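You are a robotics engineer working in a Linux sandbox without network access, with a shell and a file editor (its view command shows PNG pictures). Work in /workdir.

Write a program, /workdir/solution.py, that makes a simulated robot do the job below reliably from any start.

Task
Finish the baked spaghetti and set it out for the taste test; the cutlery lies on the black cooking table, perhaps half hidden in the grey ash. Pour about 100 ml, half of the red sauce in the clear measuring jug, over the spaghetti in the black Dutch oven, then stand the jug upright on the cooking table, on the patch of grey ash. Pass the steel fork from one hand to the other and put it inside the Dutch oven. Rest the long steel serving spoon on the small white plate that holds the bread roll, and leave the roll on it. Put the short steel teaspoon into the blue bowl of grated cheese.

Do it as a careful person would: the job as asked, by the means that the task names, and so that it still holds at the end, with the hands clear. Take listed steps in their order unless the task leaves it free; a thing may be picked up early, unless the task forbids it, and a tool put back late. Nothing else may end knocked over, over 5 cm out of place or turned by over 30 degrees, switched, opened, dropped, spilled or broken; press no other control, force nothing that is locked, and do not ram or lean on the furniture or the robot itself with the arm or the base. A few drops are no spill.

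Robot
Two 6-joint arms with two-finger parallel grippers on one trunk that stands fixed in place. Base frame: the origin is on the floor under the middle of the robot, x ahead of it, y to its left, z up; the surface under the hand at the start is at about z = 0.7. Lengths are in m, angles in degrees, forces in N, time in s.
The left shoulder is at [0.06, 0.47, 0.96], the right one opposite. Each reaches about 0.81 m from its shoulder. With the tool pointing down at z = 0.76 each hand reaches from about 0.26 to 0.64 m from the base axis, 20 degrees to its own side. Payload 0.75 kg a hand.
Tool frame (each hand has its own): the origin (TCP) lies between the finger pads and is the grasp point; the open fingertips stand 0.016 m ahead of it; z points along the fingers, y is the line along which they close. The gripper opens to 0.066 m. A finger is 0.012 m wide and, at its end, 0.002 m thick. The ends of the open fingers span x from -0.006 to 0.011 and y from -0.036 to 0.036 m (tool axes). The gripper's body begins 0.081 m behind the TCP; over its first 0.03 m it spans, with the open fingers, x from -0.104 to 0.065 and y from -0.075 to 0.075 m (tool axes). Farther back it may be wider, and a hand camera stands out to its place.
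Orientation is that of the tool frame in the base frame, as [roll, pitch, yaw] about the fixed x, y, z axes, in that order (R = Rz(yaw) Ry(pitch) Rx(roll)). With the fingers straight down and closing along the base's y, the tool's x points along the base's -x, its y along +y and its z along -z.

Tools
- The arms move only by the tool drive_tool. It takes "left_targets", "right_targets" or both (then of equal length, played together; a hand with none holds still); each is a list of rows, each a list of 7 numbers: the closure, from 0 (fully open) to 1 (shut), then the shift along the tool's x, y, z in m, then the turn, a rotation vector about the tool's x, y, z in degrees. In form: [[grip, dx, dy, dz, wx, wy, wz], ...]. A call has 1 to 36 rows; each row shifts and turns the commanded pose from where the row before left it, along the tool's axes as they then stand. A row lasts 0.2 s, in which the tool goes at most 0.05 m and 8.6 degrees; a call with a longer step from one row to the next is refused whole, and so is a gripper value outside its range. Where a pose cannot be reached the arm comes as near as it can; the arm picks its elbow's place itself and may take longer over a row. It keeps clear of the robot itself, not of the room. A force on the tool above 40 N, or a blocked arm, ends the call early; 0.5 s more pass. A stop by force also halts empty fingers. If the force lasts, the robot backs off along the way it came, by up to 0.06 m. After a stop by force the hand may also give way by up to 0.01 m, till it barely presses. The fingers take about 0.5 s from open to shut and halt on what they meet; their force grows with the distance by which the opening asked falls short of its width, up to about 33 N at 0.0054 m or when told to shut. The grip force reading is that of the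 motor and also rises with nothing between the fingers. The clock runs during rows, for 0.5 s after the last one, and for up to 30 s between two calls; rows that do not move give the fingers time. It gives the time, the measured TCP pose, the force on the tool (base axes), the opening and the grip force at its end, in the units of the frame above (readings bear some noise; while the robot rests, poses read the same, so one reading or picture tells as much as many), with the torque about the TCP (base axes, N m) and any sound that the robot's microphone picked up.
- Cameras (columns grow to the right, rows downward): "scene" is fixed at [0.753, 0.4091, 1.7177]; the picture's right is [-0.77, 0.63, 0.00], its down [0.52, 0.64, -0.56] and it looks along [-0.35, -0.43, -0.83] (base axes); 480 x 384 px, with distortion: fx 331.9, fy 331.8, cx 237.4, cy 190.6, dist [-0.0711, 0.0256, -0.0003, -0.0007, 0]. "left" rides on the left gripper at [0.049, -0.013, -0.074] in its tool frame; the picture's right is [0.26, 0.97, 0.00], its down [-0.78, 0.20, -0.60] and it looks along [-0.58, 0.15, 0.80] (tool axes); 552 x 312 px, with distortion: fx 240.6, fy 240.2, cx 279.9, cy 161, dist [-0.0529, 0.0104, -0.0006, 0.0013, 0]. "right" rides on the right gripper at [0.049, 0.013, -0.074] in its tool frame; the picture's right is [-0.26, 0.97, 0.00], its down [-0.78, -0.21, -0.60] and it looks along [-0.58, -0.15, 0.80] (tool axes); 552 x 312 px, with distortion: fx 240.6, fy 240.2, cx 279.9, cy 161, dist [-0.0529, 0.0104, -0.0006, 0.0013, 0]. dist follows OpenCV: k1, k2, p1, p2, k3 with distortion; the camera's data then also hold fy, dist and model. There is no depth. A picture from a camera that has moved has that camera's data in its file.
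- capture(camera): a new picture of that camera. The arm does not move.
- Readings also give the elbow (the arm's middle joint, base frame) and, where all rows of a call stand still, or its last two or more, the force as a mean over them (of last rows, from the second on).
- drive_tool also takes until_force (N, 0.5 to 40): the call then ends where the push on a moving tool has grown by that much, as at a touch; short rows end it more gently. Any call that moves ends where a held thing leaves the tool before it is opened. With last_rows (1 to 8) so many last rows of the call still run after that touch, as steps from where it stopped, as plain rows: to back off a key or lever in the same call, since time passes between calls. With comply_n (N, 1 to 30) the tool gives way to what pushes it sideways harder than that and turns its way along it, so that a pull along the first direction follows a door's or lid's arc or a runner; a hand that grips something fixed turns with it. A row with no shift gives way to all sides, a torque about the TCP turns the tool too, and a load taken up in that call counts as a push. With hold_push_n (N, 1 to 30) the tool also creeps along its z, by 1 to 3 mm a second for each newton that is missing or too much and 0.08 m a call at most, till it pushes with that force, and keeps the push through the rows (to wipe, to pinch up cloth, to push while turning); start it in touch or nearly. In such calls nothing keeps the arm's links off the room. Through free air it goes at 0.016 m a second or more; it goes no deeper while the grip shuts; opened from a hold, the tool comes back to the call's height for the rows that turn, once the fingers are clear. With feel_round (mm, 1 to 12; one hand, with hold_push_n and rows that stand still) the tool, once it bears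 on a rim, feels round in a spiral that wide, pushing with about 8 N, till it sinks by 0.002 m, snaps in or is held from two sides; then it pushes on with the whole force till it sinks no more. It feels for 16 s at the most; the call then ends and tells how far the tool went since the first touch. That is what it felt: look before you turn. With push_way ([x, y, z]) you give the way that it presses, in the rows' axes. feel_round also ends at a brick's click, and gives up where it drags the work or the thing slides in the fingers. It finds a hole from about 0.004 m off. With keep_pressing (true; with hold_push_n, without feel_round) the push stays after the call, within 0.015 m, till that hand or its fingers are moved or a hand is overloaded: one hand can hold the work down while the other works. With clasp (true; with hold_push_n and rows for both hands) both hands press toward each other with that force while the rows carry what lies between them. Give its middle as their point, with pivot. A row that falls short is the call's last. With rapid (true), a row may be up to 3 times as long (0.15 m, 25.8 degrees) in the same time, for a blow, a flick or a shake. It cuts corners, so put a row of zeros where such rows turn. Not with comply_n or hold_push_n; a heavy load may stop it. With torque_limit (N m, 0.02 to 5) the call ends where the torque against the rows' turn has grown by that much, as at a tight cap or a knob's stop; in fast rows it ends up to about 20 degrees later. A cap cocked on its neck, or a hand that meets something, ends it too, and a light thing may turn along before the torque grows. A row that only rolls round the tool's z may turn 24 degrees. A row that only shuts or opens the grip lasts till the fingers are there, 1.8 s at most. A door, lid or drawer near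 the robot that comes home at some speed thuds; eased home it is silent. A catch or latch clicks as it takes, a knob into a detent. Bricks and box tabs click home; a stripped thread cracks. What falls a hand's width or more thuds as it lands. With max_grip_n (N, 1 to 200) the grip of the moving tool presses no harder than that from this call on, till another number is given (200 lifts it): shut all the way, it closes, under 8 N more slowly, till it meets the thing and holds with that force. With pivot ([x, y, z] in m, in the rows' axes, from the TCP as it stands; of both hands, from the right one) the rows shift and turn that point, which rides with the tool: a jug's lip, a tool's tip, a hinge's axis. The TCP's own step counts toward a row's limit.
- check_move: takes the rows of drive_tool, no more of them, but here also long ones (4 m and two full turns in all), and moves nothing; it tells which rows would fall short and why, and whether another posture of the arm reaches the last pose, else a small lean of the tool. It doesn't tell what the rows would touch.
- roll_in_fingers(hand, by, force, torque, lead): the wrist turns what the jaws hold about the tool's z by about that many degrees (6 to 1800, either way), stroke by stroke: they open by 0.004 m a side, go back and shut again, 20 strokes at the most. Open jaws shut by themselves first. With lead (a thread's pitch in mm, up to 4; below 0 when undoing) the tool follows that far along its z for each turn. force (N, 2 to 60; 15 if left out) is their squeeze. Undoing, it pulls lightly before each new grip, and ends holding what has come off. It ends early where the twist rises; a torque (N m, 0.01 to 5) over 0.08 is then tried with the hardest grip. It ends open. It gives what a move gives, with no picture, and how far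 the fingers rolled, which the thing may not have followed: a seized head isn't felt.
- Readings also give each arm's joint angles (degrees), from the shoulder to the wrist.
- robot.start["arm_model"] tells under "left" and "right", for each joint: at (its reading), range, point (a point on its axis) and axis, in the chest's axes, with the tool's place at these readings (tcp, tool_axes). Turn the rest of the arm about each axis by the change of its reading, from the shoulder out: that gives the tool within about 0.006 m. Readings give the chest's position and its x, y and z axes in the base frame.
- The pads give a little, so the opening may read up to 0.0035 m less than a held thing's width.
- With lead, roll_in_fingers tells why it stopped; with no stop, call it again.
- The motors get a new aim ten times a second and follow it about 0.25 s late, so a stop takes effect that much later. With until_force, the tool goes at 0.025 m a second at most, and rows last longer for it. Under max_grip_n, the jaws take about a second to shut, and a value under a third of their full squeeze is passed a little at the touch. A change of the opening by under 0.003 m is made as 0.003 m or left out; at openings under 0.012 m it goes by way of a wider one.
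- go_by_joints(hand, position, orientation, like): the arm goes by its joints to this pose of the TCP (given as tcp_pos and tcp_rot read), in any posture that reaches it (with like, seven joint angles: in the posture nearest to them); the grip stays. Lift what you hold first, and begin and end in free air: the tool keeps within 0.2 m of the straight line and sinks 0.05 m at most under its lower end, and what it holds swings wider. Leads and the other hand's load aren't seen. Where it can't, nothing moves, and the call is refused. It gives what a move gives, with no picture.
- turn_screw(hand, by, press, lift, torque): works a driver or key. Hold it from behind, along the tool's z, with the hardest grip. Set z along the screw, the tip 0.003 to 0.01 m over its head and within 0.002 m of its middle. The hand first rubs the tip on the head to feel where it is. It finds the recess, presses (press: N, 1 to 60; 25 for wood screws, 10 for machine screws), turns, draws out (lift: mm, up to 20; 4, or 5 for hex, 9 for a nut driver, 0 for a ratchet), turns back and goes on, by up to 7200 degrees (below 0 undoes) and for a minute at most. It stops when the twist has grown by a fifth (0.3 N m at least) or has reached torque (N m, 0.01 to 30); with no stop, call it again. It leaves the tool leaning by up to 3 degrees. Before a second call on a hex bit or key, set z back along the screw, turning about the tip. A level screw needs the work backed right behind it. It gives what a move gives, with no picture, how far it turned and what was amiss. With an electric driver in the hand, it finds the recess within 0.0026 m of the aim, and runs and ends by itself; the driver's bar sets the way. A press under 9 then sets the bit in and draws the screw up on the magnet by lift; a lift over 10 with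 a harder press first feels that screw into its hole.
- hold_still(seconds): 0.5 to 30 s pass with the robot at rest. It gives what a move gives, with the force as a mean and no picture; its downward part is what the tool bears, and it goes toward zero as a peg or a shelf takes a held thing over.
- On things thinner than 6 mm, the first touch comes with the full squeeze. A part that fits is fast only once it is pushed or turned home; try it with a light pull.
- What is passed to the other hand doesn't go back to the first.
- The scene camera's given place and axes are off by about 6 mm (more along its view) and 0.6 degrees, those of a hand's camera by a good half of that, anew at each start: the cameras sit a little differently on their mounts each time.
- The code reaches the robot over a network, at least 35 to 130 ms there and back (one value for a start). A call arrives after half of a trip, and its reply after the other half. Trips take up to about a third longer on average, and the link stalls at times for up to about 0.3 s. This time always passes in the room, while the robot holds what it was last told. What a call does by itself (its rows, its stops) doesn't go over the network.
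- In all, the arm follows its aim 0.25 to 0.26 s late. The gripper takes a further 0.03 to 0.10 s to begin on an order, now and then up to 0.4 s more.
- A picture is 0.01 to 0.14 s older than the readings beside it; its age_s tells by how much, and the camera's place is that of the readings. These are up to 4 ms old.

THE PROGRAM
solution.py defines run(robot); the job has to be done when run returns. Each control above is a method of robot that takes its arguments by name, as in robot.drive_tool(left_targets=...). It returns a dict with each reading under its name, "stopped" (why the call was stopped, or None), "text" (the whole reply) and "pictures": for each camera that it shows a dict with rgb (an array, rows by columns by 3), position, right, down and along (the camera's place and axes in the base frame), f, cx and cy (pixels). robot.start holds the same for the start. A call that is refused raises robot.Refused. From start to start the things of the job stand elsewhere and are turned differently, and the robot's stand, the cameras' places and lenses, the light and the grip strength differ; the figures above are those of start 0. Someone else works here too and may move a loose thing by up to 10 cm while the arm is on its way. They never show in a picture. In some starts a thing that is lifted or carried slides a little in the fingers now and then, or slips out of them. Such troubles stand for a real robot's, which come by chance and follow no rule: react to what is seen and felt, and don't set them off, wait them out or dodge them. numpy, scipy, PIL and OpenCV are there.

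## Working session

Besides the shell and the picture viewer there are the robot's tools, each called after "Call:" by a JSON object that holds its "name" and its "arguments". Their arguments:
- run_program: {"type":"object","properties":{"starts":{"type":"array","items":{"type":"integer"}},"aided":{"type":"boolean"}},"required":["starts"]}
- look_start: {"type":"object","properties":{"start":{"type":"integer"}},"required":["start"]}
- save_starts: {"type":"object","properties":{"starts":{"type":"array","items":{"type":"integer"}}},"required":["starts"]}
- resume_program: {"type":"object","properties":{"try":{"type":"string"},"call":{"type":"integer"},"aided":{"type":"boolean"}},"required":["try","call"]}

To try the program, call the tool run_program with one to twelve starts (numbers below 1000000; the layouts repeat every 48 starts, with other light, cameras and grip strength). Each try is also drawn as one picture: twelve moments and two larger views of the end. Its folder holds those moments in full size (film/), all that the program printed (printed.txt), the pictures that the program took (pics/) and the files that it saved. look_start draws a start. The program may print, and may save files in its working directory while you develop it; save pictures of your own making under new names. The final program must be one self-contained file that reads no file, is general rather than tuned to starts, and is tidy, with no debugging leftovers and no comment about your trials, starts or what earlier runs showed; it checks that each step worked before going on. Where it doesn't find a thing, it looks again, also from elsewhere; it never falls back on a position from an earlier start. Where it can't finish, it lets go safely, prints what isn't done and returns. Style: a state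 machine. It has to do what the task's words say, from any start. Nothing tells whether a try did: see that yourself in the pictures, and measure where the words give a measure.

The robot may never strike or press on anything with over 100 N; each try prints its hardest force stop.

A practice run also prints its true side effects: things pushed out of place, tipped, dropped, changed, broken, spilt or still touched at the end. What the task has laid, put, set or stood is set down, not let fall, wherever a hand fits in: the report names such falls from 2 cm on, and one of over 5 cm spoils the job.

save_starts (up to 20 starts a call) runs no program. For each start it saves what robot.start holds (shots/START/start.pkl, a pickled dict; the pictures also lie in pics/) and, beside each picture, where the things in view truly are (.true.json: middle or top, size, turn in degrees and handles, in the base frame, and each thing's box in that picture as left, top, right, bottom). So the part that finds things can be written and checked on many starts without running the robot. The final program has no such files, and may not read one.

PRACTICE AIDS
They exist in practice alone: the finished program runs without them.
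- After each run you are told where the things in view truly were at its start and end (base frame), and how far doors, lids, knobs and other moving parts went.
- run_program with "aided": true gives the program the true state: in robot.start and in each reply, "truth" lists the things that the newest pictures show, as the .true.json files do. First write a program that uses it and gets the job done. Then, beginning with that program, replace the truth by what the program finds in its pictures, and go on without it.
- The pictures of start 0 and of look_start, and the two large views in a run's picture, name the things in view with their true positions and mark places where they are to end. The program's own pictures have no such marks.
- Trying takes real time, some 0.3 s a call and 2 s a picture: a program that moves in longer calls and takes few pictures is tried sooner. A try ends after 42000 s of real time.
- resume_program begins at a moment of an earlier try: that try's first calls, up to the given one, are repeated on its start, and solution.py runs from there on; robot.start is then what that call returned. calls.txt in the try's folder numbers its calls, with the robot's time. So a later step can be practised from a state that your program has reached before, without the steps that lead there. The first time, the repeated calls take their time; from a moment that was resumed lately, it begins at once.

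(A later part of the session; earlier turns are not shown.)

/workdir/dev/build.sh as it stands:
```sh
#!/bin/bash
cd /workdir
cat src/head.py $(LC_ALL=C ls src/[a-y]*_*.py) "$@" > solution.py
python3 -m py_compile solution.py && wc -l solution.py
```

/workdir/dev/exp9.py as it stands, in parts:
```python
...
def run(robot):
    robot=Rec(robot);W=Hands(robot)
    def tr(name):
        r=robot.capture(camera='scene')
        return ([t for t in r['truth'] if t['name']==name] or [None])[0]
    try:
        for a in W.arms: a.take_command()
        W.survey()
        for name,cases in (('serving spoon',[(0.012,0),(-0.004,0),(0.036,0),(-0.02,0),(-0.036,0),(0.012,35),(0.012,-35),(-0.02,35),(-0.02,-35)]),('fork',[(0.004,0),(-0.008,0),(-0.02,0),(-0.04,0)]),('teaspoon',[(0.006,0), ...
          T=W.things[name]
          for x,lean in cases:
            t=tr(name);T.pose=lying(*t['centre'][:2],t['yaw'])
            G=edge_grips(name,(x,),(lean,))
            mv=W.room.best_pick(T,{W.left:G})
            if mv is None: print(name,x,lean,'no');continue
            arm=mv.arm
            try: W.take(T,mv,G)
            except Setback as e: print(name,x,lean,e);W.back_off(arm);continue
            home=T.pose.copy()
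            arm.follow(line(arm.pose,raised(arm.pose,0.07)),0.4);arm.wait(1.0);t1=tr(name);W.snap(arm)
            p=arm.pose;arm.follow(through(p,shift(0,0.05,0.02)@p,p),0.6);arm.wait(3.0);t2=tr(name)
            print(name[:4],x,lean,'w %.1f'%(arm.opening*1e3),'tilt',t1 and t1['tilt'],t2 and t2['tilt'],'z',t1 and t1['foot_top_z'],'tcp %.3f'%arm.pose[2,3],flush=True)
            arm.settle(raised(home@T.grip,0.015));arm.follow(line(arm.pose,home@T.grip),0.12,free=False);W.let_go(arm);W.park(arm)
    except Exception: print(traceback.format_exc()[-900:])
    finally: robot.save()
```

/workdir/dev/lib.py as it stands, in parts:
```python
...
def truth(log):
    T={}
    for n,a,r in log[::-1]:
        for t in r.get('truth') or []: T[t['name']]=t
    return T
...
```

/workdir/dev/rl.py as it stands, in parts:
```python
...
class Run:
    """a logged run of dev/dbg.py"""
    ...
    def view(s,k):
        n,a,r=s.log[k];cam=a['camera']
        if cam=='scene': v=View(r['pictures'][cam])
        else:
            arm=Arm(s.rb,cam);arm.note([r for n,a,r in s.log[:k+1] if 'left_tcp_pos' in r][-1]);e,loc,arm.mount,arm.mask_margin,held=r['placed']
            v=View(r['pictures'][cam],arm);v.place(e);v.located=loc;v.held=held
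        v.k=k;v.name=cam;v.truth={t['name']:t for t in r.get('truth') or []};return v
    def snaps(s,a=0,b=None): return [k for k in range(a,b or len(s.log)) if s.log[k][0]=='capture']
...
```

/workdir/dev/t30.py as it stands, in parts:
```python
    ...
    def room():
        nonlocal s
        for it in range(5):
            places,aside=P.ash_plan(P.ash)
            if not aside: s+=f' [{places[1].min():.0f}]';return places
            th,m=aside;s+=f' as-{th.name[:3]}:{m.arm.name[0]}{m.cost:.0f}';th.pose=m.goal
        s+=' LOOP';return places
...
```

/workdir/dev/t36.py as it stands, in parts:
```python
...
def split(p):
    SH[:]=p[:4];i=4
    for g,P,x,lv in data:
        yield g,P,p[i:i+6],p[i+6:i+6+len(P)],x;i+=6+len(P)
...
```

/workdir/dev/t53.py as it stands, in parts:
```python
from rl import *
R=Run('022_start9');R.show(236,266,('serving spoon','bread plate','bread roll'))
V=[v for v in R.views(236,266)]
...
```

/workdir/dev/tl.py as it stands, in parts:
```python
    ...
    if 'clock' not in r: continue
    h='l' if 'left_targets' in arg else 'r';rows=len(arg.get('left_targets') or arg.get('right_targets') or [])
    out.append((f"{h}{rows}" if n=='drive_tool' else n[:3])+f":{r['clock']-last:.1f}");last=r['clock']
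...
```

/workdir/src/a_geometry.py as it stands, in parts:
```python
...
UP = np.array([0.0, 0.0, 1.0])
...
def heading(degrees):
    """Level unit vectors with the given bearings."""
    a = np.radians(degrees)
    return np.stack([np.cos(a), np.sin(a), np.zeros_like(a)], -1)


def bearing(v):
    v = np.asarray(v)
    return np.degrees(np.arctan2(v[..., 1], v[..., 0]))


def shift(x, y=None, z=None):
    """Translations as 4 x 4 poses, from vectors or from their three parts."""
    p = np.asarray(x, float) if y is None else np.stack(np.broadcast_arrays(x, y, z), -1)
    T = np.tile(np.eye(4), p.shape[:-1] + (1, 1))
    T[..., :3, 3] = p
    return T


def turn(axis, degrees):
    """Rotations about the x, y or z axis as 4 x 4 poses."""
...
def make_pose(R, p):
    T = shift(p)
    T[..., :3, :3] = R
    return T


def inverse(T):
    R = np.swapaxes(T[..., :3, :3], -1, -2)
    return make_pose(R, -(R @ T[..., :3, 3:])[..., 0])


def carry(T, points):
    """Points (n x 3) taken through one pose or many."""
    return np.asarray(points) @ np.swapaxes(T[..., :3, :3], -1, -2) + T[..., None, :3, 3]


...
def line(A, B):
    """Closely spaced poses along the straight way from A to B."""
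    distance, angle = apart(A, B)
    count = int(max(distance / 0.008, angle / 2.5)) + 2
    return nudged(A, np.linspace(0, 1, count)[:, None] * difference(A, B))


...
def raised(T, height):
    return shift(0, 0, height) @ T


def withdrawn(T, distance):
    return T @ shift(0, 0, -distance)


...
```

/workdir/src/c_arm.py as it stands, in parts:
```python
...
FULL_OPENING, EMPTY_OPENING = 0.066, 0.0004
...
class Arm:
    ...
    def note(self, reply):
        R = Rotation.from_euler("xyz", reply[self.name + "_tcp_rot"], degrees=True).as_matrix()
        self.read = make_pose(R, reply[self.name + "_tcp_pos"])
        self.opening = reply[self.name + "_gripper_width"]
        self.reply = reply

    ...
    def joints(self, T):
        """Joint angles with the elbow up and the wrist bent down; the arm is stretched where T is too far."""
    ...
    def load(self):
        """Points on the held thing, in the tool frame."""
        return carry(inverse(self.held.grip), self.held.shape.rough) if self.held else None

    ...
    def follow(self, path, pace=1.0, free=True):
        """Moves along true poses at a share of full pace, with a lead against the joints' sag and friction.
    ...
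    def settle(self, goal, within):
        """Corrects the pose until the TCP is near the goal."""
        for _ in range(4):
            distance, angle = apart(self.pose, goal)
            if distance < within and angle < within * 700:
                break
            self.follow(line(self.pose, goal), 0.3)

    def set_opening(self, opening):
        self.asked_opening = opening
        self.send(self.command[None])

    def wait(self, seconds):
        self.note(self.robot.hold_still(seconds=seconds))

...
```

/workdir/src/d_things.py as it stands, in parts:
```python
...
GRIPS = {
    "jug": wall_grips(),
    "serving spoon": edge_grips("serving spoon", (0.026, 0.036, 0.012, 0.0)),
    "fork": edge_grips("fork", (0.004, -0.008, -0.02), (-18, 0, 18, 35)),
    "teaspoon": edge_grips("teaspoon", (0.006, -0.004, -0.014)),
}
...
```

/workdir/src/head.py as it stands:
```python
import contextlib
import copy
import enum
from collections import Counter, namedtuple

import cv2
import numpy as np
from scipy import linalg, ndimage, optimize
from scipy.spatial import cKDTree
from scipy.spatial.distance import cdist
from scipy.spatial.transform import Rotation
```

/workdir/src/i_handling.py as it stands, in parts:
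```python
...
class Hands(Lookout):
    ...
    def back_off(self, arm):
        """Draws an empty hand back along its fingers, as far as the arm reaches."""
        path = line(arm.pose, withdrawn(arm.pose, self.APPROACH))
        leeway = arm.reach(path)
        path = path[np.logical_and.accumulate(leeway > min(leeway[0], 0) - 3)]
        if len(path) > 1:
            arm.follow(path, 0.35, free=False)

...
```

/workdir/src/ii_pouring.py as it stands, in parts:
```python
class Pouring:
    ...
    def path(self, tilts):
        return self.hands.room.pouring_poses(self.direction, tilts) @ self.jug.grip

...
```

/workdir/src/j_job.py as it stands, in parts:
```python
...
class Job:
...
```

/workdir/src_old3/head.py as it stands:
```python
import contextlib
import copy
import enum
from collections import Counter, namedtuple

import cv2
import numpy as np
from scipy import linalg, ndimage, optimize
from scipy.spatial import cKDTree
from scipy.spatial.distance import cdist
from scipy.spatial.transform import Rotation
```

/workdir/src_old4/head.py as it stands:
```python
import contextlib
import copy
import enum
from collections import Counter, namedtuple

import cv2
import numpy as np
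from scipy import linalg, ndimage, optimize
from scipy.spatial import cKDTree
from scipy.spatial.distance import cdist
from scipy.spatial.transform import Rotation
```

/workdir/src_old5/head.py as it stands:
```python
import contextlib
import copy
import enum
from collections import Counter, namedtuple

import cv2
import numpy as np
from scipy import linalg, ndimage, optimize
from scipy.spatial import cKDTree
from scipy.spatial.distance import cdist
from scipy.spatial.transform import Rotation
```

View /workdir/dev/v.png

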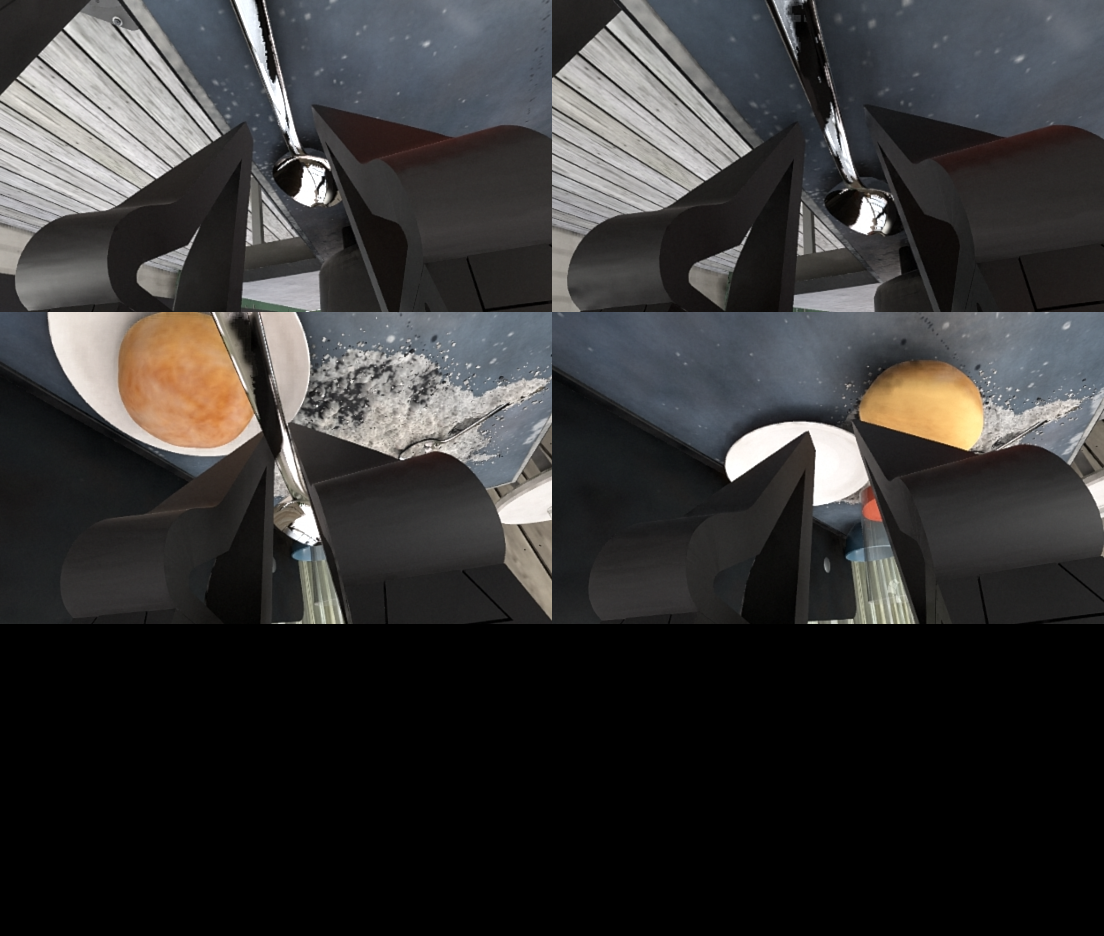

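```bash
cd /workdir && export OMP_NUM_THREADS=1 OPENBLAS_NUM_THREADS=1 && cat > dev/t54.py <<'EOF'
from rl import *
import glob
for run in sorted(glob.glob('runs/02[12]_start*')):
    try: R=Run(run[5:])
    except Exception: continue
    o=[]
    for i,(k,t) in enumerate(R.marks):
        if t=='>let_go':
            m=R.log[k][2];j=[h is not None for h in m['held']].index(True);name=m['held'][j]
            if name!='serving spoon': continue
            pose,grip,_=m['things'][name];now=m['pose'][j]@inverse(grip)
            v=R.view(R.snaps(0,k)[-1]);tr=v.truth.get(name);bel=v.true_tool@inverse(grip)
            ta=R.view(R.snaps(k)[0]).truth
            if not tr: continue
            e=np.array(tr['centre'])-carry(bel,[[0,0,.011]])[0];h=np.array(tr['handles'][0])-tr['centre']
            lean=np.degrees(np.arctan2(grip[0,2],-grip[2,2]))
            pl=m['things']['plate'][0];tp=v.truth.get('bread plate')
            print(run[5:],'lr'[j],'home' if pose[2,3]>.705 else 'tbl ',f"gx{grip[0,3]*1e3:.0f} lean{lean:.0f} open{[r for n,a,r in R.log[:k] if 'clock' in r][-1][('left','right')[j]+'_gripper_width']*1e3:.1f} loc{int(v.located)} err",np.round(bel[:3,:3].T@e*1e3),'tilt',tr['tilt'],'hz',round(h[2]*1e3),'ft',np.round(np.diff(tr['foot_top_z'])*1e3),'miss',np.round((now[:3,3]-pose[:3,3])*1e3),'after t',ta.get(name,{}).get('tilt'),'plate',tp and np.round((np.array(tp['centre'])-pl[:3,3])[:2]*1e3))
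EOF
python3 dev/t54.py; grep -n "^25[0-9]\|^1[5-6][0-9]" runs/022_start9/calls.txt | cut -c1-120 | head -30
```

```text
021_start18 l tbl  gx26 lean18 open8.0 loc0 err [ 0. -0. -1.] tilt 3 hz -1 ft [27.] miss [ 2. -0.  3.] after t 0 plate [ 4. -2.]
021_start18 l home gx28 lean18 open8.0 loc0 err [-3.  0. -6.] tilt 13 hz -9 ft [83.] miss [ 2. -1.  1.] after t 5 plate [ 6. -5.]
021_start2 l home gx-7 lean35 open9.0 loc0 err [9. 1. 0.] tilt 3 hz -3 ft [36.] miss [-1. -1.  0.] after t 9 plate [13. -5.]
021_start26 l home gx-6 lean35 open8.8 loc0 err [1. 6. 0.] tilt 4 hz -2 ft [38.] miss [ 1. -1.  0.] after t 15 plate [6. 5.]
021_start4 l home gx-1 lean35 open8.7 loc0 err [-6.  1.  0.] tilt 3 hz -2 ft [35.] miss [ 0. -1.  2.] after t 10 plate [1. 4.]
021_start6 l home gx-7 lean35 open9.1 loc0 err [ 1.  0. -0.] tilt 5 hz -2 ft [41.] miss [ 1. -1.  1.] after t 29 plate [-0. -0.]
022_start1 l tbl  gx24 lean0 open6.2 loc1 err [-9.  7.  1.] tilt 0 hz -1 ft [22.] miss [1. 1. 1.] after t 3 plate [ 8. -6.]
022_start1 l tbl  gx42 lean-35 open8.0 loc1 err [-6.  8.  1.] tilt 3 hz -1 ft [27.] miss [2. 1. 1.] after t 2 plate [ 8. -6.]
022_start1 l home gx36 lean-18 open8.0 loc0 err [-5. -7.  1.] tilt 5 hz -3 ft [40.] miss [1. 1. 1.] after t 15 plate [ 8. -7.]
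022_start10 l home gx-5 lean18 open9.4 loc1 err [  5. -10.  -0.] tilt 4 hz -3 ft [41.] miss [-1. -0. -0.] after t 6 plate [ -3. -10.]
022_start13 l home gx11 lean-18 open8.3 loc0 err [-3. -2.  0.] tilt 3 hz -2 ft [33.] miss [ 1. -0.  2.] after t 12 plate [ 2. -1.]
022_start14 l tbl  gx27 lean0 open6.7 loc1 err [-3.  3.  2.] tilt 5 hz 3 ft [46.] miss [ 1. -2.  2.] after t 2 plate [ 1. -4.]
022_start14 l home gx43 lean-35 open7.6 loc1 err [-4.  2.  5.] tilt 5 hz 0 ft [31.] miss [ 1. -1.  3.] after t 17 plate [-1. -4.]
022_start29 l home gx36 lean-18 open7.9 loc0 err [-3. -3. -1.] tilt 5 hz -2 ft [41.] miss [ 1. -1.  1.] after t 16 plate [ 3. -3.]
022_start3 l home gx-7 lean35 open8.7 loc0 err [-4.  0.  1.] tilt 3 hz -3 ft [37.] miss [-0. -1.  1.] after t 20 plate [0. 1.]
022_start41 l home gx28 lean-35 open7.3 loc0 err [ 7. -2.  0.] tilt 4 hz -3 ft [38.] miss [-0. -1.  2.] after t 15 plate [-1.  8.]
022_start8 l tbl  gx37 lean-35 open7.9 loc0 err [-0. -1. -0.] tilt 1 hz 0 ft [24.] miss [-1.  0. -0.] after t 0 plate [1. 1.]
022_start9 l tbl  gx-6 lean35 open9.5 loc0 err [ 6. -2.  0.] tilt 3 hz -1 ft [27.] miss [ 0. -0.  1.] after t 17 plate [ 1. -5.]
022_start9 r home gx12 lean18 open8.4 loc1 err [-2.  1.  1.] tilt 14 hz -2 ft [42.] miss [2. 0. 3.] after t 179 plate [ 1. -6.]
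150:150 309.6 s drive_tool
151:151 311.6 s drive_tool
152:152 313.0 s drive_tool
153:153 315.2 s drive_tool
154:154 315.3 s capture
155:155 320.9 s drive_tool
156:156 321.0 s capture
157:157 324.9 s drive_tool
158:158 325.0 s capture
159:159 328.0 s drive_tool
160:160 328.1 s capture
161:161 332.8 s drive_tool
162:162 332.9 s capture
163:163 339.4 s drive_tool
164:164 339.5 s capture
165:165 346.1 s drive_tool
166:166 346.2 s capture
167:167 352.6 s drive_tool
168:168 352.7 s capture
169:169 358.0 s drive_tool
```

```bash
cd /workdir && export OMP_NUM_THREADS=1 OPENBLAS_NUM_THREADS=1 && cat > dev/mkresume.py <<'EOF'
from rl import *
run,a,b=sys.argv[1],int(sys.argv[2]),int(sys.argv[3]);split=int(sys.argv[4]) if len(sys.argv)>4 else 2
R=Run(run);print('call',sum(n!='mark' for n,_,_ in R.log[1:a+1]))
calls=[arg for n,arg,r in R.log[a+1:b+1] if n=='drive_tool']
open('solution.py','w').write(f"calls={calls!r}\nS={split}\n"+'''
import numpy as np
def run(robot):
    for c in calls:
        (key,rows),=c.items();h=key.split('_')[0]
        for i in range(0,len(rows),S):
            r=robot.drive_tool(**{key:rows[i:i+S]});T={}
            for cam in (h,'scene'):
                T.update({t['name']:t for t in robot.capture(camera=cam).get('truth') or []})
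            print(i,np.round(np.array(r[h+'_tcp_pos'])*1e3),r[h+'_gripper_width'],' '.join(f"{n[-5:]}{np.round(np.array(T[n]['centre'])*1e3).astype(int)}t{T[n].get('tilt')}y{T[n].get('yaw')}" for n in ('serving spoon','bread plate','bread roll') if n in T))
''')
EOF
python3 dev/mkresume.py 022_start9 256 260 2; sed -n 140,150p runs/022_start9/calls.txt
```

```text
call 150
140 290.1 s drive_tool
141 290.2 s capture
142 292.1 s drive_tool
143 292.2 s capture
144 293.7 s drive_tool
145 294.7 s drive_tool
146 296.5 s drive_tool
147 304.7 s drive_tool
148 307.1 s drive_tool
149 307.2 s capture
150 309.6 s drive_tool
```

Call:
{"name": "resume_program", "arguments": {"try": "022_start9", "call": 150, "aided": true}}

```text
start 9: the program ran to its end; ended at 321 s after 27 calls; force stops 0; side effects: none; picture: runs/023_start9/film.png
truly, at the start (base frame, m): measuring jug middle [0.376, -0.052, 0.772], turned -177.0 degrees; dutch oven middle [0.458, -0.394, 0.777], turned -179.0 degrees; cooking table coal spot top [0.5, 0.13, 0.7], turned -90.0 degrees; fork middle [0.427, 0.3, 0.711], turned 11.0 degrees; serving spoon middle [0.46, 0.06, 0.711], turned 0.0 degrees; bread plate middle [0.58, -0.05, 0.71], turned -90.0 degrees; teaspoon middle [0.398, 0.138, 0.707], turned 11.0 degrees; parmesan bowl middle [0.628, 0.302, 0.728], turned -77.0 degrees; cheesy meatball middle [0.442, -0.266, 0.786]; cheesy meatball middle [0.359, -0.331, 0.787]; baked spaghetti serving middle [0.37, -0.335, 0.766]; baked spaghetti serving middle [0.451, -0.287, 0.768]; plain meatball middle [0.335, -0.394, 0.787]; bread roll middle [0.58, -0.05, 0.73]; baked spaghetti serving middle [0.435, -0.356, 0.77]
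truly, at the end (base frame, m): measuring jug middle [0.533, 0.164, 0.772], turned -121.0 degrees; dutch oven middle [0.458, -0.394, 0.777], turned -179.0 degrees; cooking table coal spot top [0.5, 0.13, 0.7], turned -90.0 degrees; fork middle [0.458, -0.396, 0.796], turned 178.0 degrees; serving spoon middle [0.517, -0.057, 0.724], turned 79.0 degrees; bread plate middle [0.58, -0.05, 0.71], turned -90.0 degrees; teaspoon middle [0.398, 0.138, 0.707], turned 11.0 degrees; parmesan bowl middle [0.628, 0.302, 0.728], turned -77.0 degrees; bread roll middle [0.58, -0.05, 0.73]; cheesy meatball middle [0.442, -0.266, 0.786]; baked spaghetti serving middle [0.451, -0.287, 0.768]; cheesy meatball middle [0.554, -0.303, 0.793]; baked spaghetti serving middle [0.519, -0.304, 0.765]; cheesy meatball middle [0.568, -0.335, 0.801]; baked spaghetti serving middle [0.562, -0.346, 0.768]; baked spaghetti serving middle [0.435, -0.356, 0.769]
truly, parts that move: wire bail turns from 0 (shut) to 90 (open) degrees: -0 at the start, -0 to -0 on the way, -0 at the end
0 [524. -49. 751.] 0.0084 spoon[519 -57 739]t14y77.0 plate[580 -50 710]t0y-90.0  roll[580 -50 730]tNoneyNone
2 [522. -50. 743.] 0.0084 spoon[518 -57 731]t14y76.0 plate[580 -50 710]t0y-90.0  roll[580 -50 730]tNoneyNone
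4 [524. -49. 740.] 0.0084 spoon[519 -57 728]t14y76.0 plate[580 -50 710]t0y-90.0  roll[580 -50 730]tNoneyNone
6 [524. -50. 739.] 0.0084 spoon[520 -58 727]t14y76.0 plate[580 -50 710]t0y-90.0  roll[580 -50 730]tNoneyNone
0 [524. -50. 739.] 0.0182 spoon[518 -57 724]t11y78.0 plate[580 -50 710]t0y-90.0  roll[580 -50 730]tNoneyNone
0 [520. -55. 752.] 0.0182 spoon[517 -57 724]t25y79.0 plate[580 -50 710]t0y-90.0  roll[580 -50 730]tNoneyNone
2 [518. -62. 776.] 0.0182 spoon[517 -57 724]t25y79.0 plate[580 -50 710]t0y-90.0  roll[580 -50 730]tNoneyNone
4 [516. -71. 799.] 0.0182 spoon[517 -57 724]t25y79.0 plate[580 -50 710]t0y-90.0  roll[580 -50 730]tNoneyNone
6 [516. -74. 811.] 0.0182 spoon[517 -57 724]t25y79.0 plate[580 -50 710]t0y-90.0  roll[580 -50 730]tNoneyNone
```

```bash
cd /workdir && export OMP_NUM_THREADS=1 OPENBLAS_NUM_THREADS=1 && python3 dev/mkresume.py 022_start9 256 260 36; sed -n 150,154p runs/022_start9/calls.txt; python3 - <<'EOF'
import sys; sys.path.insert(0,'dev')
from rl import *
R=Run('022_start9')
for k in (257,259,260):
    n,a,r=R.log[k];print(k,np.round(np.array(a['right_targets'])*[1,1e3,1e3,1e3,1,1,1],1).tolist());print(r['text'][-330:].replace('\n',' '))
EOF
```

```text
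call 150
150 309.6 s drive_tool
151 311.6 s drive_tool
152 313.0 s drive_tool
153 315.2 s drive_tool
154 315.3 s capture
257 [[1.0, 2.0, 1.0, 1.8, -0.2, 0.3, -0.0], [1.0, 1.6, 0.7, 2.6, -0.1, 0.1, 0.0], [1.0, 1.6, 0.5, 3.3, -0.0, 0.0, 0.0], [1.0, 1.1, 0.2, 3.0, 0.0, -0.0, 0.0], [1.0, 1.1, 0.2, 3.0, 0.0, -0.0, 0.0], [1.0, 0.7, 0.1, 2.0, 0.0, -0.0, 0.0], [1.0, 0.4, 0.1, 1.0, 0.0, -0.0, 0.0]]
3, 0.14] right_gripper_width: 0.0084 right_grip_force: 33.5 right_joint angles: [38.8, 62.9, 0.0, 49.5, 13.8, 52.9, -45.6] right_elbow: [0.2891, -0.286, 1.0439] right joints allow a turn about the tool's z of: [220.0, -130.0] chest position: [0.0002, 0.0001, 0.9599] chest axes: [[1.0, 0.0, 0.0], [0.0, 1.0, 0.0], [0.0, 0.0, 1.0]]
259 [[0.7, 0.0, 0.0, 0.0, 0.0, 0.0, 0.0]]
.29, -0.1] right_gripper_width: 0.0182 right_grip_force: 0.1 right_joint angles: [38.8, 63.0, 0.0, 49.4, 13.7, 53.2, -45.6] right_elbow: [0.289, -0.2861, 1.043] right joints allow a turn about the tool's z of: [220.0, -130.0] chest position: [0.0002, 0.0001, 0.9599] chest axes: [[1.0, 0.0, 0.0], [0.0, 1.0, 0.0], [0.0, 0.0, 1.0]]
260 [[0.7, -14.3, -6.1, -27.1, 1.3, -1.5, -0.7], [0.7, 0.8, 0.7, -8.3, -0.2, 0.2, -0.0], [0.7, 1.4, 1.2, -12.5, -0.3, 0.3, -0.0], [0.7, 0.5, 0.2, -12.5, 0.0, 0.0, -0.0], [0.7, 0.4, 0.2, -12.5, 0.0, 0.0, -0.0], [0.7, 0.5, 0.2, -12.5, 0.0, 0.0, -0.0], [0.7, 0.4, 0.0, -8.3, 0.0, 0.0, -0.0], [0.7, 0.2, 0.0, -4.2, 0.0, 0.0, -0.0]]
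, -0.16] right_gripper_width: 0.0182 right_grip_force: 0.1 right_joint angles: [37.1, 50.7, 0.0, 59.9, 14.3, 55.2, -47.3] right_elbow: [0.2749, -0.3069, 1.1041] right joints allow a turn about the tool's z of: [220.0, -120.0] chest position: [0.0002, 0.0001, 0.9599] chest axes: [[1.0, 0.0, 0.0], [0.0, 1.0, 0.0], [0.0, 0.0, 1.0]]
```

Call:
{"name": "resume_program", "arguments": {"try": "022_start9", "call": 150, "aided": true}}

```text
start 9: the program ran to its end; ended at 316 s after 9 calls; force stops 0; side effects: none; picture: runs/024_start9/film.png
truly, at the start (base frame, m): measuring jug middle [0.376, -0.052, 0.772], turned -177.0 degrees; dutch oven middle [0.458, -0.394, 0.777], turned -179.0 degrees; cooking table coal spot top [0.5, 0.13, 0.7], turned -90.0 degrees; fork middle [0.427, 0.3, 0.711], turned 11.0 degrees; serving spoon middle [0.46, 0.06, 0.711], turned 0.0 degrees; bread plate middle [0.58, -0.05, 0.71], turned -90.0 degrees; teaspoon middle [0.398, 0.138, 0.707], turned 11.0 degrees; parmesan bowl middle [0.628, 0.302, 0.728], turned -77.0 degrees; cheesy meatball middle [0.442, -0.266, 0.786]; cheesy meatball middle [0.359, -0.331, 0.787]; baked spaghetti serving middle [0.37, -0.335, 0.766]; baked spaghetti serving middle [0.451, -0.287, 0.768]; plain meatball middle [0.335, -0.394, 0.787]; bread roll middle [0.58, -0.05, 0.73]; baked spaghetti serving middle [0.435, -0.356, 0.77]
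truly, at the end (base frame, m): measuring jug middle [0.533, 0.164, 0.772], turned -121.0 degrees; dutch oven middle [0.458, -0.394, 0.777], turned -179.0 degrees; cooking table coal spot top [0.5, 0.13, 0.7], turned -90.0 degrees; fork middle [0.458, -0.396, 0.796], turned 178.0 degrees; serving spoon middle [0.498, -0.047, 0.715], turned 81.0 degrees; bread plate middle [0.58, -0.05, 0.71], turned -90.0 degrees; teaspoon middle [0.398, 0.138, 0.707], turned 11.0 degrees; parmesan bowl middle [0.628, 0.302, 0.728], turned -77.0 degrees; bread roll middle [0.58, -0.05, 0.73]; cheesy meatball middle [0.442, -0.266, 0.786]; baked spaghetti serving middle [0.451, -0.287, 0.768]; cheesy meatball middle [0.554, -0.303, 0.793]; baked spaghetti serving middle [0.519, -0.304, 0.765]; cheesy meatball middle [0.568, -0.335, 0.801]; baked spaghetti serving middle [0.562, -0.346, 0.768]; baked spaghetti serving middle [0.435, -0.356, 0.769]
0 [523. -50. 740.] 0.0084 spoon[518 -57 728]t14y77.0 plate[580 -50 710]t0y-90.0  roll[580 -50 730]tNoneyNone
0 [522. -50. 740.] 0.0182 spoon[517 -58 723]t12y79.0 plate[580 -50 710]t0y-90.0  roll[580 -50 730]tNoneyNone
0 [516. -75. 810.] 0.0182 spoon[498 -47 715]t15y81.0 plate[580 -50 710]t0y-90.0  roll[580 -50 730]tNoneyNone
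```

```bash
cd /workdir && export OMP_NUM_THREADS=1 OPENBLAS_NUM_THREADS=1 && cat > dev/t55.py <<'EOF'
from rl import *
import glob
def describe(T):
    s,p=T['serving spoon'],T['bread plate'];c=np.array(s['centre'])*1e3;P=np.array(p['centre'])*1e3;u=heading(s['yaw']);v=np.cross(UP,u)
    a,d=(P-c)@u,abs((P-c)@v);t=np.radians(s['tilt']);h=np.diff(s['foot_top_z'])[0]*500
    ps=np.linspace(0,max(t,1e-3),200);rs=np.sqrt(np.maximum(t*t-ps**2,0));k=np.argmin(abs(134*np.sin(ps)+28.5*np.sin(rs)+11*np.cos(t)-h))
    return f"a{a:.0f} d{d:.0f} rb{np.hypot(93-a,d):.0f} z{c[2]:.0f} tilt{s['tilt']} pitch{np.degrees(ps[k]):.1f} end{c[2]-700-134*np.sin(ps[k])-11*np.cos(t)-9*np.sin(rs[k]):.0f} hz{s['handles'][0][2]*1e3-c[2]:.0f}"
if __name__=='__main__':
  for run in sorted(glob.glob('runs/0[12][129]_start*')):
    try: R=Run(run[5:])
    except Exception: continue
    for i,(k,t) in enumerate(R.marks):
        if t=='>let_go':
            m=R.log[k][2];name=[h for h in m['held'] if h][0]
            if name!='serving spoon' or m['things'][name][0][2,3]<.705: continue
            f=lambda q:{t['name']:t for t in R.log[q][2].get('truth') or []}
            B=f(R.snaps(0,k)[-1]);A=f(R.snaps(k)[0])
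            try: print(run[5:],'before',describe(B)[:16],'after',describe(A),'roll',np.round((np.array(A['bread roll']['centre'])-A['bread plate']['centre'])*1e3))
            except KeyError: pass
  print([t for t in R.log[0][2]['truth'] if 'bread' in t['name'] or 'serving spoon' in t['name']])
EOF
python3 dev/t55.py
```

```text
019_start0 before a33 d53 rb80 z78 after a30 d59 rb86 z723 tilt17 pitch5.0 end-2 hz-4 roll [ 2.  2. 20.]
019_start12 before a42 d49 rb71 z78 after a53 d38 rb55 z721 tilt23 pitch3.8 end-2 hz-3 roll [ 4. 14. 19.]
019_start23 before a30 d56 rb84 z78 after a29 d57 rb85 z723 tilt17 pitch5.0 end-2 hz-4 roll [ 0.  0. 20.]
019_start3 before a33 d54 rb81 z78 after a32 d56 rb83 z723 tilt12 pitch5.1 end-1 hz-4 roll [ 0.  0. 20.]
019_start36 before a22 d59 rb92 z78 after a31 d62 rb87 z723 tilt15 pitch4.9 end-1 hz-4 roll [ 2.  0. 20.]
021_start18 before a35 d60 rb83 z78 after a37 d58 rb81 z722 tilt5 pitch4.9 end-1 hz-4 roll [ 0.  0. 20.]
021_start2 before a30 d55 rb84 z79 after a30 d60 rb87 z723 tilt9 pitch5.1 end-1 hz-4 roll [ 0.  0. 20.]
021_start26 before a35 d58 rb82 z79 after a29 d61 rb88 z723 tilt15 pitch4.9 end-1 hz-4 roll [ 0.  0. 20.]
021_start4 before a34 d54 rb80 z79 after a32 d59 rb85 z723 tilt10 pitch5.3 end-2 hz-4 roll [ 0.  0. 20.]
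021_start6 before a31 d56 rb84 z79 after a19 d59 rb95 z724 tilt29 pitch2.8 end4 hz-2 roll [ 1.  0. 20.]
022_start1 before a27 d59 rb88 z79 after a28 d58 rb87 z723 tilt15 pitch4.9 end-1 hz-4 roll [ 0.  0. 20.]
022_start10 before a30 d62 rb88 z79 after a30 d60 rb86 z722 tilt6 pitch5.2 end-1 hz-4 roll [ 0.  0. 20.]
022_start13 before a31 d55 rb83 z79 after a32 d55 rb83 z723 tilt12 pitch4.8 end-1 hz-4 roll [ 4.  2. 20.]
022_start14 before a27 d55 rb86 z80 after a26 d59 rb89 z723 tilt17 pitch4.7 end-1 hz-4 roll [ 0.  0. 20.]
022_start29 before a29 d58 rb87 z79 after a27 d58 rb88 z723 tilt16 pitch4.7 end-1 hz-4 roll [ 1. -1. 20.]
022_start3 before a30 d55 rb84 z79 after a28 d60 rb88 z723 tilt20 pitch4.8 end-2 hz-4 roll [ 1. -1. 20.]
022_start41 before a26 d55 rb87 z79 after a28 d56 rb86 z723 tilt15 pitch4.7 end-1 hz-4 roll [ 5.  0. 20.]
022_start9 before a22 d59 rb93 z79 after a163 d196 rb208 z710 tilt179 pitch176.3 end8 hz1 roll [-132.  -36.   24.]
[{'name': 'serving spoon', 'centre': [0.46, 0.06, 0.711], 'size': [0.268, 0.057, 0.021], 'yaw': 0.0, 'tilt': 0, 'foot_top_z': [0.7, 0.722], 'handles': [[0.423, 0.06, 0.71]]}, {'name': 'bread plate', 'centre': [0.58, -0.05, 0.71], 'size': [0.16, 0.158, 0.02], 'yaw': -90.0, 'tilt': 0, 'foot_top_z': [0.7, 0.72]}, {'name': 'bread roll', 'centre': [0.58, -0.05, 0.73], 'corners': [[0.624, -0.038, 0.724], [0.572, -0.007, 0.721], [0.536, -0.063, 0.723], [0.591, -0.093, 0.724]], 'top_z': 0.76}]
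```

```bash
cd /workdir && cat > dev/res.py <<'EOF'
import pickle
def restore(robot,run,k):
    """a Job as it was at entry k of a logged run"""
    log=pickle.load(open(f'/workdir/runs/{run}/log.pkl','rb'));now=robot.start
    class P:
        start=log[0][2];Refused=robot.Refused
        def __getattr__(s,n): return getattr(robot,n)
    job=Job(P());H=job.hands;m=[r for n,a,r in log[:k+1] if n=='mark'][-1]
    H.room.table.pose=m['table'];H.ash=m['ash'];H.sauce=m['sauce']
    for n,(p,g,d) in m['things'].items(): t=H.things[n];t.pose,t.grip,t.done,t.strength=p,g,d,m['strength'][n]
    for i,a in enumerate(H.arms):
        a.note(now);a.mount=m['mount'][i];a.error_weights=m['w'][i];a.mask_margin=7
        if m['held'][i]: a.held=H.things[m['held'][i]];a.grips=GRIPS[a.held.name];a.asked_opening=0.0
        if 'lag' in m: a.lag=m['lag'][i]
        rows=[np.array(arg[a.name+'_targets']) for n,arg,r in log[:k+1] if a.name+'_targets' in arg]
        j=max(q for q,(n,arg,r) in enumerate(log[:k+1]) if n=='go_by_joints' and arg['hand']==a.name);arg=log[j][1]
        C=make_pose(Rotation.from_euler('xyz',arg['orientation'],degrees=True).as_matrix(),arg['position'])
        for n,arg,r in log[j:k+1]:
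            for row in arg.get(a.name+'_targets',()): C=C@make_pose(Rotation.from_rotvec(row[4:],degrees=True).as_matrix(),row[1:4]);a.asked_opening=(1-row[0])*FULL_OPENING
        a.command=C
        if 'lag' not in m and a.held:
            a.lag[:,1]=np.clip(np.abs(a.joints(C)-a.joints(a.read)+a.SAG),.5*a.FRICTION,3*a.FRICTION)
    return job
def tr(robot,cam):
    T={}
    for c in (cam,'scene'): T.update({t['name']:t for t in robot.capture(camera=c).get('truth') or []})
    return T
def describe(T):
    s,p=T['serving spoon'],T['bread plate'];c=np.array(s['centre'])*1e3;P=np.array(p['centre'])*1e3;u=heading(s['yaw']);v=np.cross(UP,u)
    a,d=(P-c)@u,abs((P-c)@v);t=np.radians(s['tilt']);h=np.diff(s['foot_top_z'])[0]*500
    ps=np.linspace(0,max(t,1e-3),200);rs=np.sqrt(np.maximum(t*t-ps**2,0));k=np.argmin(abs(134*np.sin(ps)+28.5*np.sin(rs)+11*np.cos(t)-h))
    return f"a{a:.0f} d{d:.0f} rb{np.hypot(93-a,d):.0f} z{c[2]:.0f} tilt{s['tilt']} pitch{np.degrees(ps[k]):.1f} end{c[2]-700-134*np.sin(ps[k])-11*np.cos(t)-9*np.sin(rs[k]):.0f} plate{np.round(P)}y{p['yaw']}t{p['tilt']} roll{np.round(np.array(T['bread roll']['centre'])*1e3-P)}"
EOF
cat > dev/exp11.py <<'EOF'
def run(robot):
    job=restore(robot,'022_start9',256);H=job.hands;arm=H.right;sp=arm.held;plate=H.things['plate']
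    T=tr(robot,'right');s=T['serving spoon'];P=np.array(T['bread plate']['centre']);now=arm.pose@inverse(sp.grip)
    off=np.array(s['centre'])-carry(now,[[0,0,.011]])[0];yaw=bearing(now[:3,0]);side=np.sign((now[:3,3]-P)@now[:3,1])
    def at(a,d,z): return shift(-off)@shift(P[0],P[1],.7)@turn('z',yaw)@shift(-a,side*d,z)@turn('y',-3)@sp.grip
    for a,d in VARIANTS:
        arm.settle(at(a,.058,.03),.002);arm.follow(line(arm.pose,at(a,.058,.019)),.09,free=False)
        for e in np.arange(.052,d-.001,-.006):
            arm.follow(line(arm.pose,at(a,e,.019)),.09,free=False);print('in',describe(tr(robot,'right')))
        arm.follow(line(arm.pose,at(a,d,.014)),.09,free=False);print('down',describe(tr(robot,'right')))
        g=arm.pose;arm.held=None;arm.set_opening(.018);print('open',describe(tr(robot,'right')))
        H.back_off(arm);arm.wait(1);print('off',describe(tr(robot,'right')))
VARIANTS=[(.024,.040)]
EOF
dev/build.sh dev/res.py dev/exp11.py
```

```text
2269 solution.py
```

Call:
{"name": "resume_program", "arguments": {"try": "022_start9", "call": 150, "aided": true}}

```text
start 9: the program ran to its end; ended at 324 s after 22 calls; force stops 0; side effects: none; picture: runs/025_start9/film.png
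truly, at the start (base frame, m): measuring jug middle [0.376, -0.052, 0.772], turned -177.0 degrees; dutch oven middle [0.458, -0.394, 0.777], turned -179.0 degrees; cooking table coal spot top [0.5, 0.13, 0.7], turned -90.0 degrees; fork middle [0.427, 0.3, 0.711], turned 11.0 degrees; serving spoon middle [0.46, 0.06, 0.711], turned 0.0 degrees; bread plate middle [0.58, -0.05, 0.71], turned -90.0 degrees; teaspoon middle [0.398, 0.138, 0.707], turned 11.0 degrees; parmesan bowl middle [0.628, 0.302, 0.728], turned -77.0 degrees; cheesy meatball middle [0.442, -0.266, 0.786]; cheesy meatball middle [0.359, -0.331, 0.787]; baked spaghetti serving middle [0.37, -0.335, 0.766]; baked spaghetti serving middle [0.451, -0.287, 0.768]; plain meatball middle [0.335, -0.394, 0.787]; bread roll middle [0.58, -0.05, 0.73]; baked spaghetti serving middle [0.435, -0.356, 0.77]
truly, at the end (base frame, m): measuring jug middle [0.533, 0.164, 0.772], turned -121.0 degrees; dutch oven middle [0.458, -0.394, 0.777], turned -179.0 degrees; cooking table coal spot top [0.5, 0.13, 0.7], turned -90.0 degrees; fork middle [0.458, -0.396, 0.796], turned 178.0 degrees; serving spoon middle [0.534, -0.062, 0.726], turned 78.0 degrees; bread plate middle [0.58, -0.05, 0.71], turned -90.0 degrees; teaspoon middle [0.398, 0.138, 0.707], turned 11.0 degrees; parmesan bowl middle [0.628, 0.302, 0.728], turned -77.0 degrees; bread roll middle [0.6, -0.051, 0.73]; cheesy meatball middle [0.442, -0.266, 0.786]; baked spaghetti serving middle [0.451, -0.287, 0.768]; cheesy meatball middle [0.554, -0.303, 0.793]; baked spaghetti serving middle [0.519, -0.304, 0.765]; cheesy meatball middle [0.568, -0.335, 0.801]; baked spaghetti serving middle [0.562, -0.346, 0.768]; baked spaghetti serving middle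 [0.496, -0.368, 0.771]
in a24 d54 rb88 z728 tilt14 pitch1.5 end12 plate[580. -50. 710.]y-90.0t0 roll[ 0.  0. 20.]
in a27 d48 rb82 z726 tilt15 pitch2.6 end7 plate[580. -50. 710.]y-90.0t0 roll[ 2. -1. 20.]
in a27 d44 rb80 z727 tilt16 pitch3.3 end6 plate[580. -50. 710.]y-90.0t0 roll[ 7. -1. 20.]
down a23 d40 rb81 z727 tilt15 pitch2.2 end9 plate[580. -50. 710.]y-90.0t0 roll[12.  0. 20.]
open a22 d42 rb82 z726 tilt7 pitch3.2 end7 plate[580. -50. 710.]y-90.0t0 roll[20. -1. 20.]
off a21 d42 rb83 z726 tilt13 pitch3.0 end6 plate[580. -50. 710.]y-90.0t0 roll[20. -1. 20.]
```

```bash
cd /workdir && cat > dev/exp11.py <<'EOF'
def run(robot):
    job=restore(robot,'022_start9',256);H=job.hands;arm=H.right;sp=arm.held;plate=H.things['plate']
    T=tr(robot,'right');P=np.array(T['bread plate']['centre']);now=arm.pose@inverse(sp.grip);yaw=bearing(now[:3,0]);side=np.sign((now[:3,3]-P)@now[:3,1])
    def at(a,d,z): return shift(P[0],P[1],.7)@turn('z',yaw)@shift(-a,side*d,z)@turn('y',-3)
    off=np.array(T['serving spoon']['centre'])-carry(now,[[0,0,.011]])[0];G=sp.grip
    for n,(a,d) in enumerate(VARIANTS):
        s=tr(robot,'right')['serving spoon'];now=arm.pose@inverse(G);o=np.array(s['centre'])-carry(now,[[0,0,.011]])[0]
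        fix=shift(-o)@shift(now[:3,3])@turn('z',bearing(now[:3,0])-s['yaw'])@shift(-now[:3,3])
        arm.settle(fix@at(a,d+.012,.019)@G,.002);arm.follow(line(arm.pose,fix@at(a,d,.019)@G),.09,free=False)
        arm.follow(line(arm.pose,fix@at(a,d,.014)@G),.09,free=False);b=describe(tr(robot,'right'))
        arm.held=None;arm.set_opening(.018);H.back_off(arm);arm.wait(1);T=tr(robot,'right');print(b[:22],'->',describe(T))
        s=T['serving spoon'];pose=shift(np.array(s['centre'])-off-.011*UP)@turn('z',s['yaw'])@turn('y',-3)
        arm.set_opening(.024);arm.settle(withdrawn(pose@G,.03),.003);arm.settle(withdrawn(pose@G,.002),.002);arm.set_opening(0)
        if arm.opening<.003: print('miss');break
        arm.follow(line(arm.pose,raised(arm.pose,.012)),.2,free=False)
VARIANTS=[(.014,.046),(.024,.046),(.034,.046),(.014,.040),(.032,.040),(.024,.034),(.036,.034),(.006,.040)]
EOF
dev/build.sh dev/res.py dev/exp11.py
```

```text
2272 solution.py
```

Call:
{"name": "resume_program", "arguments": {"try": "022_start9", "call": 150, "aided": true}}

```text
start 9: the program crashed; ended at 398 s after 87 calls; force stops 1, the hardest at 40 N; side effects: serving spoon is still touched; picture: runs/026_start9/film.png
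truly, at the start (base frame, m): measuring jug middle [0.376, -0.052, 0.772], turned -177.0 degrees; dutch oven middle [0.458, -0.394, 0.777], turned -179.0 degrees; cooking table coal spot top [0.5, 0.13, 0.7], turned -90.0 degrees; fork middle [0.427, 0.3, 0.711], turned 11.0 degrees; serving spoon middle [0.46, 0.06, 0.711], turned 0.0 degrees; bread plate middle [0.58, -0.05, 0.71], turned -90.0 degrees; teaspoon middle [0.398, 0.138, 0.707], turned 11.0 degrees; parmesan bowl middle [0.628, 0.302, 0.728], turned -77.0 degrees; cheesy meatball middle [0.442, -0.266, 0.786]; cheesy meatball middle [0.359, -0.331, 0.787]; baked spaghetti serving middle [0.37, -0.335, 0.766]; baked spaghetti serving middle [0.451, -0.287, 0.768]; plain meatball middle [0.335, -0.394, 0.787]; bread roll middle [0.58, -0.05, 0.73]; baked spaghetti serving middle [0.435, -0.356, 0.77]
truly, at the end (base frame, m): measuring jug middle [0.533, 0.164, 0.772], turned -121.0 degrees; dutch oven middle [0.458, -0.394, 0.777], turned -179.0 degrees; cooking table coal spot top [0.5, 0.13, 0.7], turned -90.0 degrees; fork middle [0.458, -0.396, 0.796], turned 178.0 degrees; serving spoon middle [0.538, -0.054, 0.74], turned 76.0 degrees; bread plate middle [0.58, -0.05, 0.71], turned -90.0 degrees; teaspoon middle [0.398, 0.138, 0.707], turned 11.0 degrees; parmesan bowl middle [0.628, 0.302, 0.728], turned -77.0 degrees; bread roll middle [0.596, -0.052, 0.73]; cheesy meatball middle [0.442, -0.266, 0.786]; baked spaghetti serving middle [0.451, -0.287, 0.768]; baked spaghetti serving middle [0.519, -0.304, 0.765]; cheesy meatball middle [0.554, -0.303, 0.793]; cheesy meatball middle [0.568, -0.335, 0.801]; baked spaghetti serving middle [0.562, -0.346, 0.768]; baked spaghetti serving middle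 [0.496, -0.368, 0.771]
a15 d44 rb90 z729 tilt -> a15 d47 rb91 z726 tilt12 pitch2.3 end8 plate[580. -50. 710.]y-90.0t0 roll[16. -3. 20.]
a26 d44 rb80 z725 tilt -> a26 d46 rb81 z725 tilt10 pitch3.4 end5 plate[580. -50. 710.]y-90.0t0 roll[16. -2. 20.]
a34 d46 rb75 z724 tilt -> a35 d46 rb74 z723 tilt8 pitch4.1 end1 plate[580. -50. 710.]y-90.0t0 roll[16. -2. 20.]
a14 d40 rb89 z727 tilt -> a14 d42 rb90 z727 tilt17 pitch1.8 end10 plate[580. -50. 710.]y-90.0t0 roll[16. -2. 20.]
Traceback (most recent call last):
  File "solution.py", line 2265, in run
    arm.settle(fix@at(a,d+.012,.019)@G,.002);arm.follow(line(arm.pose,fix@at(a,d,.019)@G),.09,free=False)
    ~~~~~~~~~~^^^^^^^^^^^^^^^^^^^^^^^^^^^^^^
  File "solution.py", line 699, in settle
    self.follow(line(self.pose, goal), 0.3)
    ~~~~~~~~~~~^^^^^^^^^^^^^^^^^^^^^^^^^^^^
  File "solution.py", line 677, in follow
    self.send(np.array(commands[1:]))
    ~~~~~~~~~^^^^^^^^^^^^^^^^^^^^^^^^
  File "solution.py", line 647, in send
    raise Blocked(f"the {self.name} arm was {stopped}")
<run_path>.Blocked: the right arm was stopped in row 3 (right hand): the force on the tool passed its limit at 40 N (the readings are from after the stop); the commanded pose is now the measured one
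```

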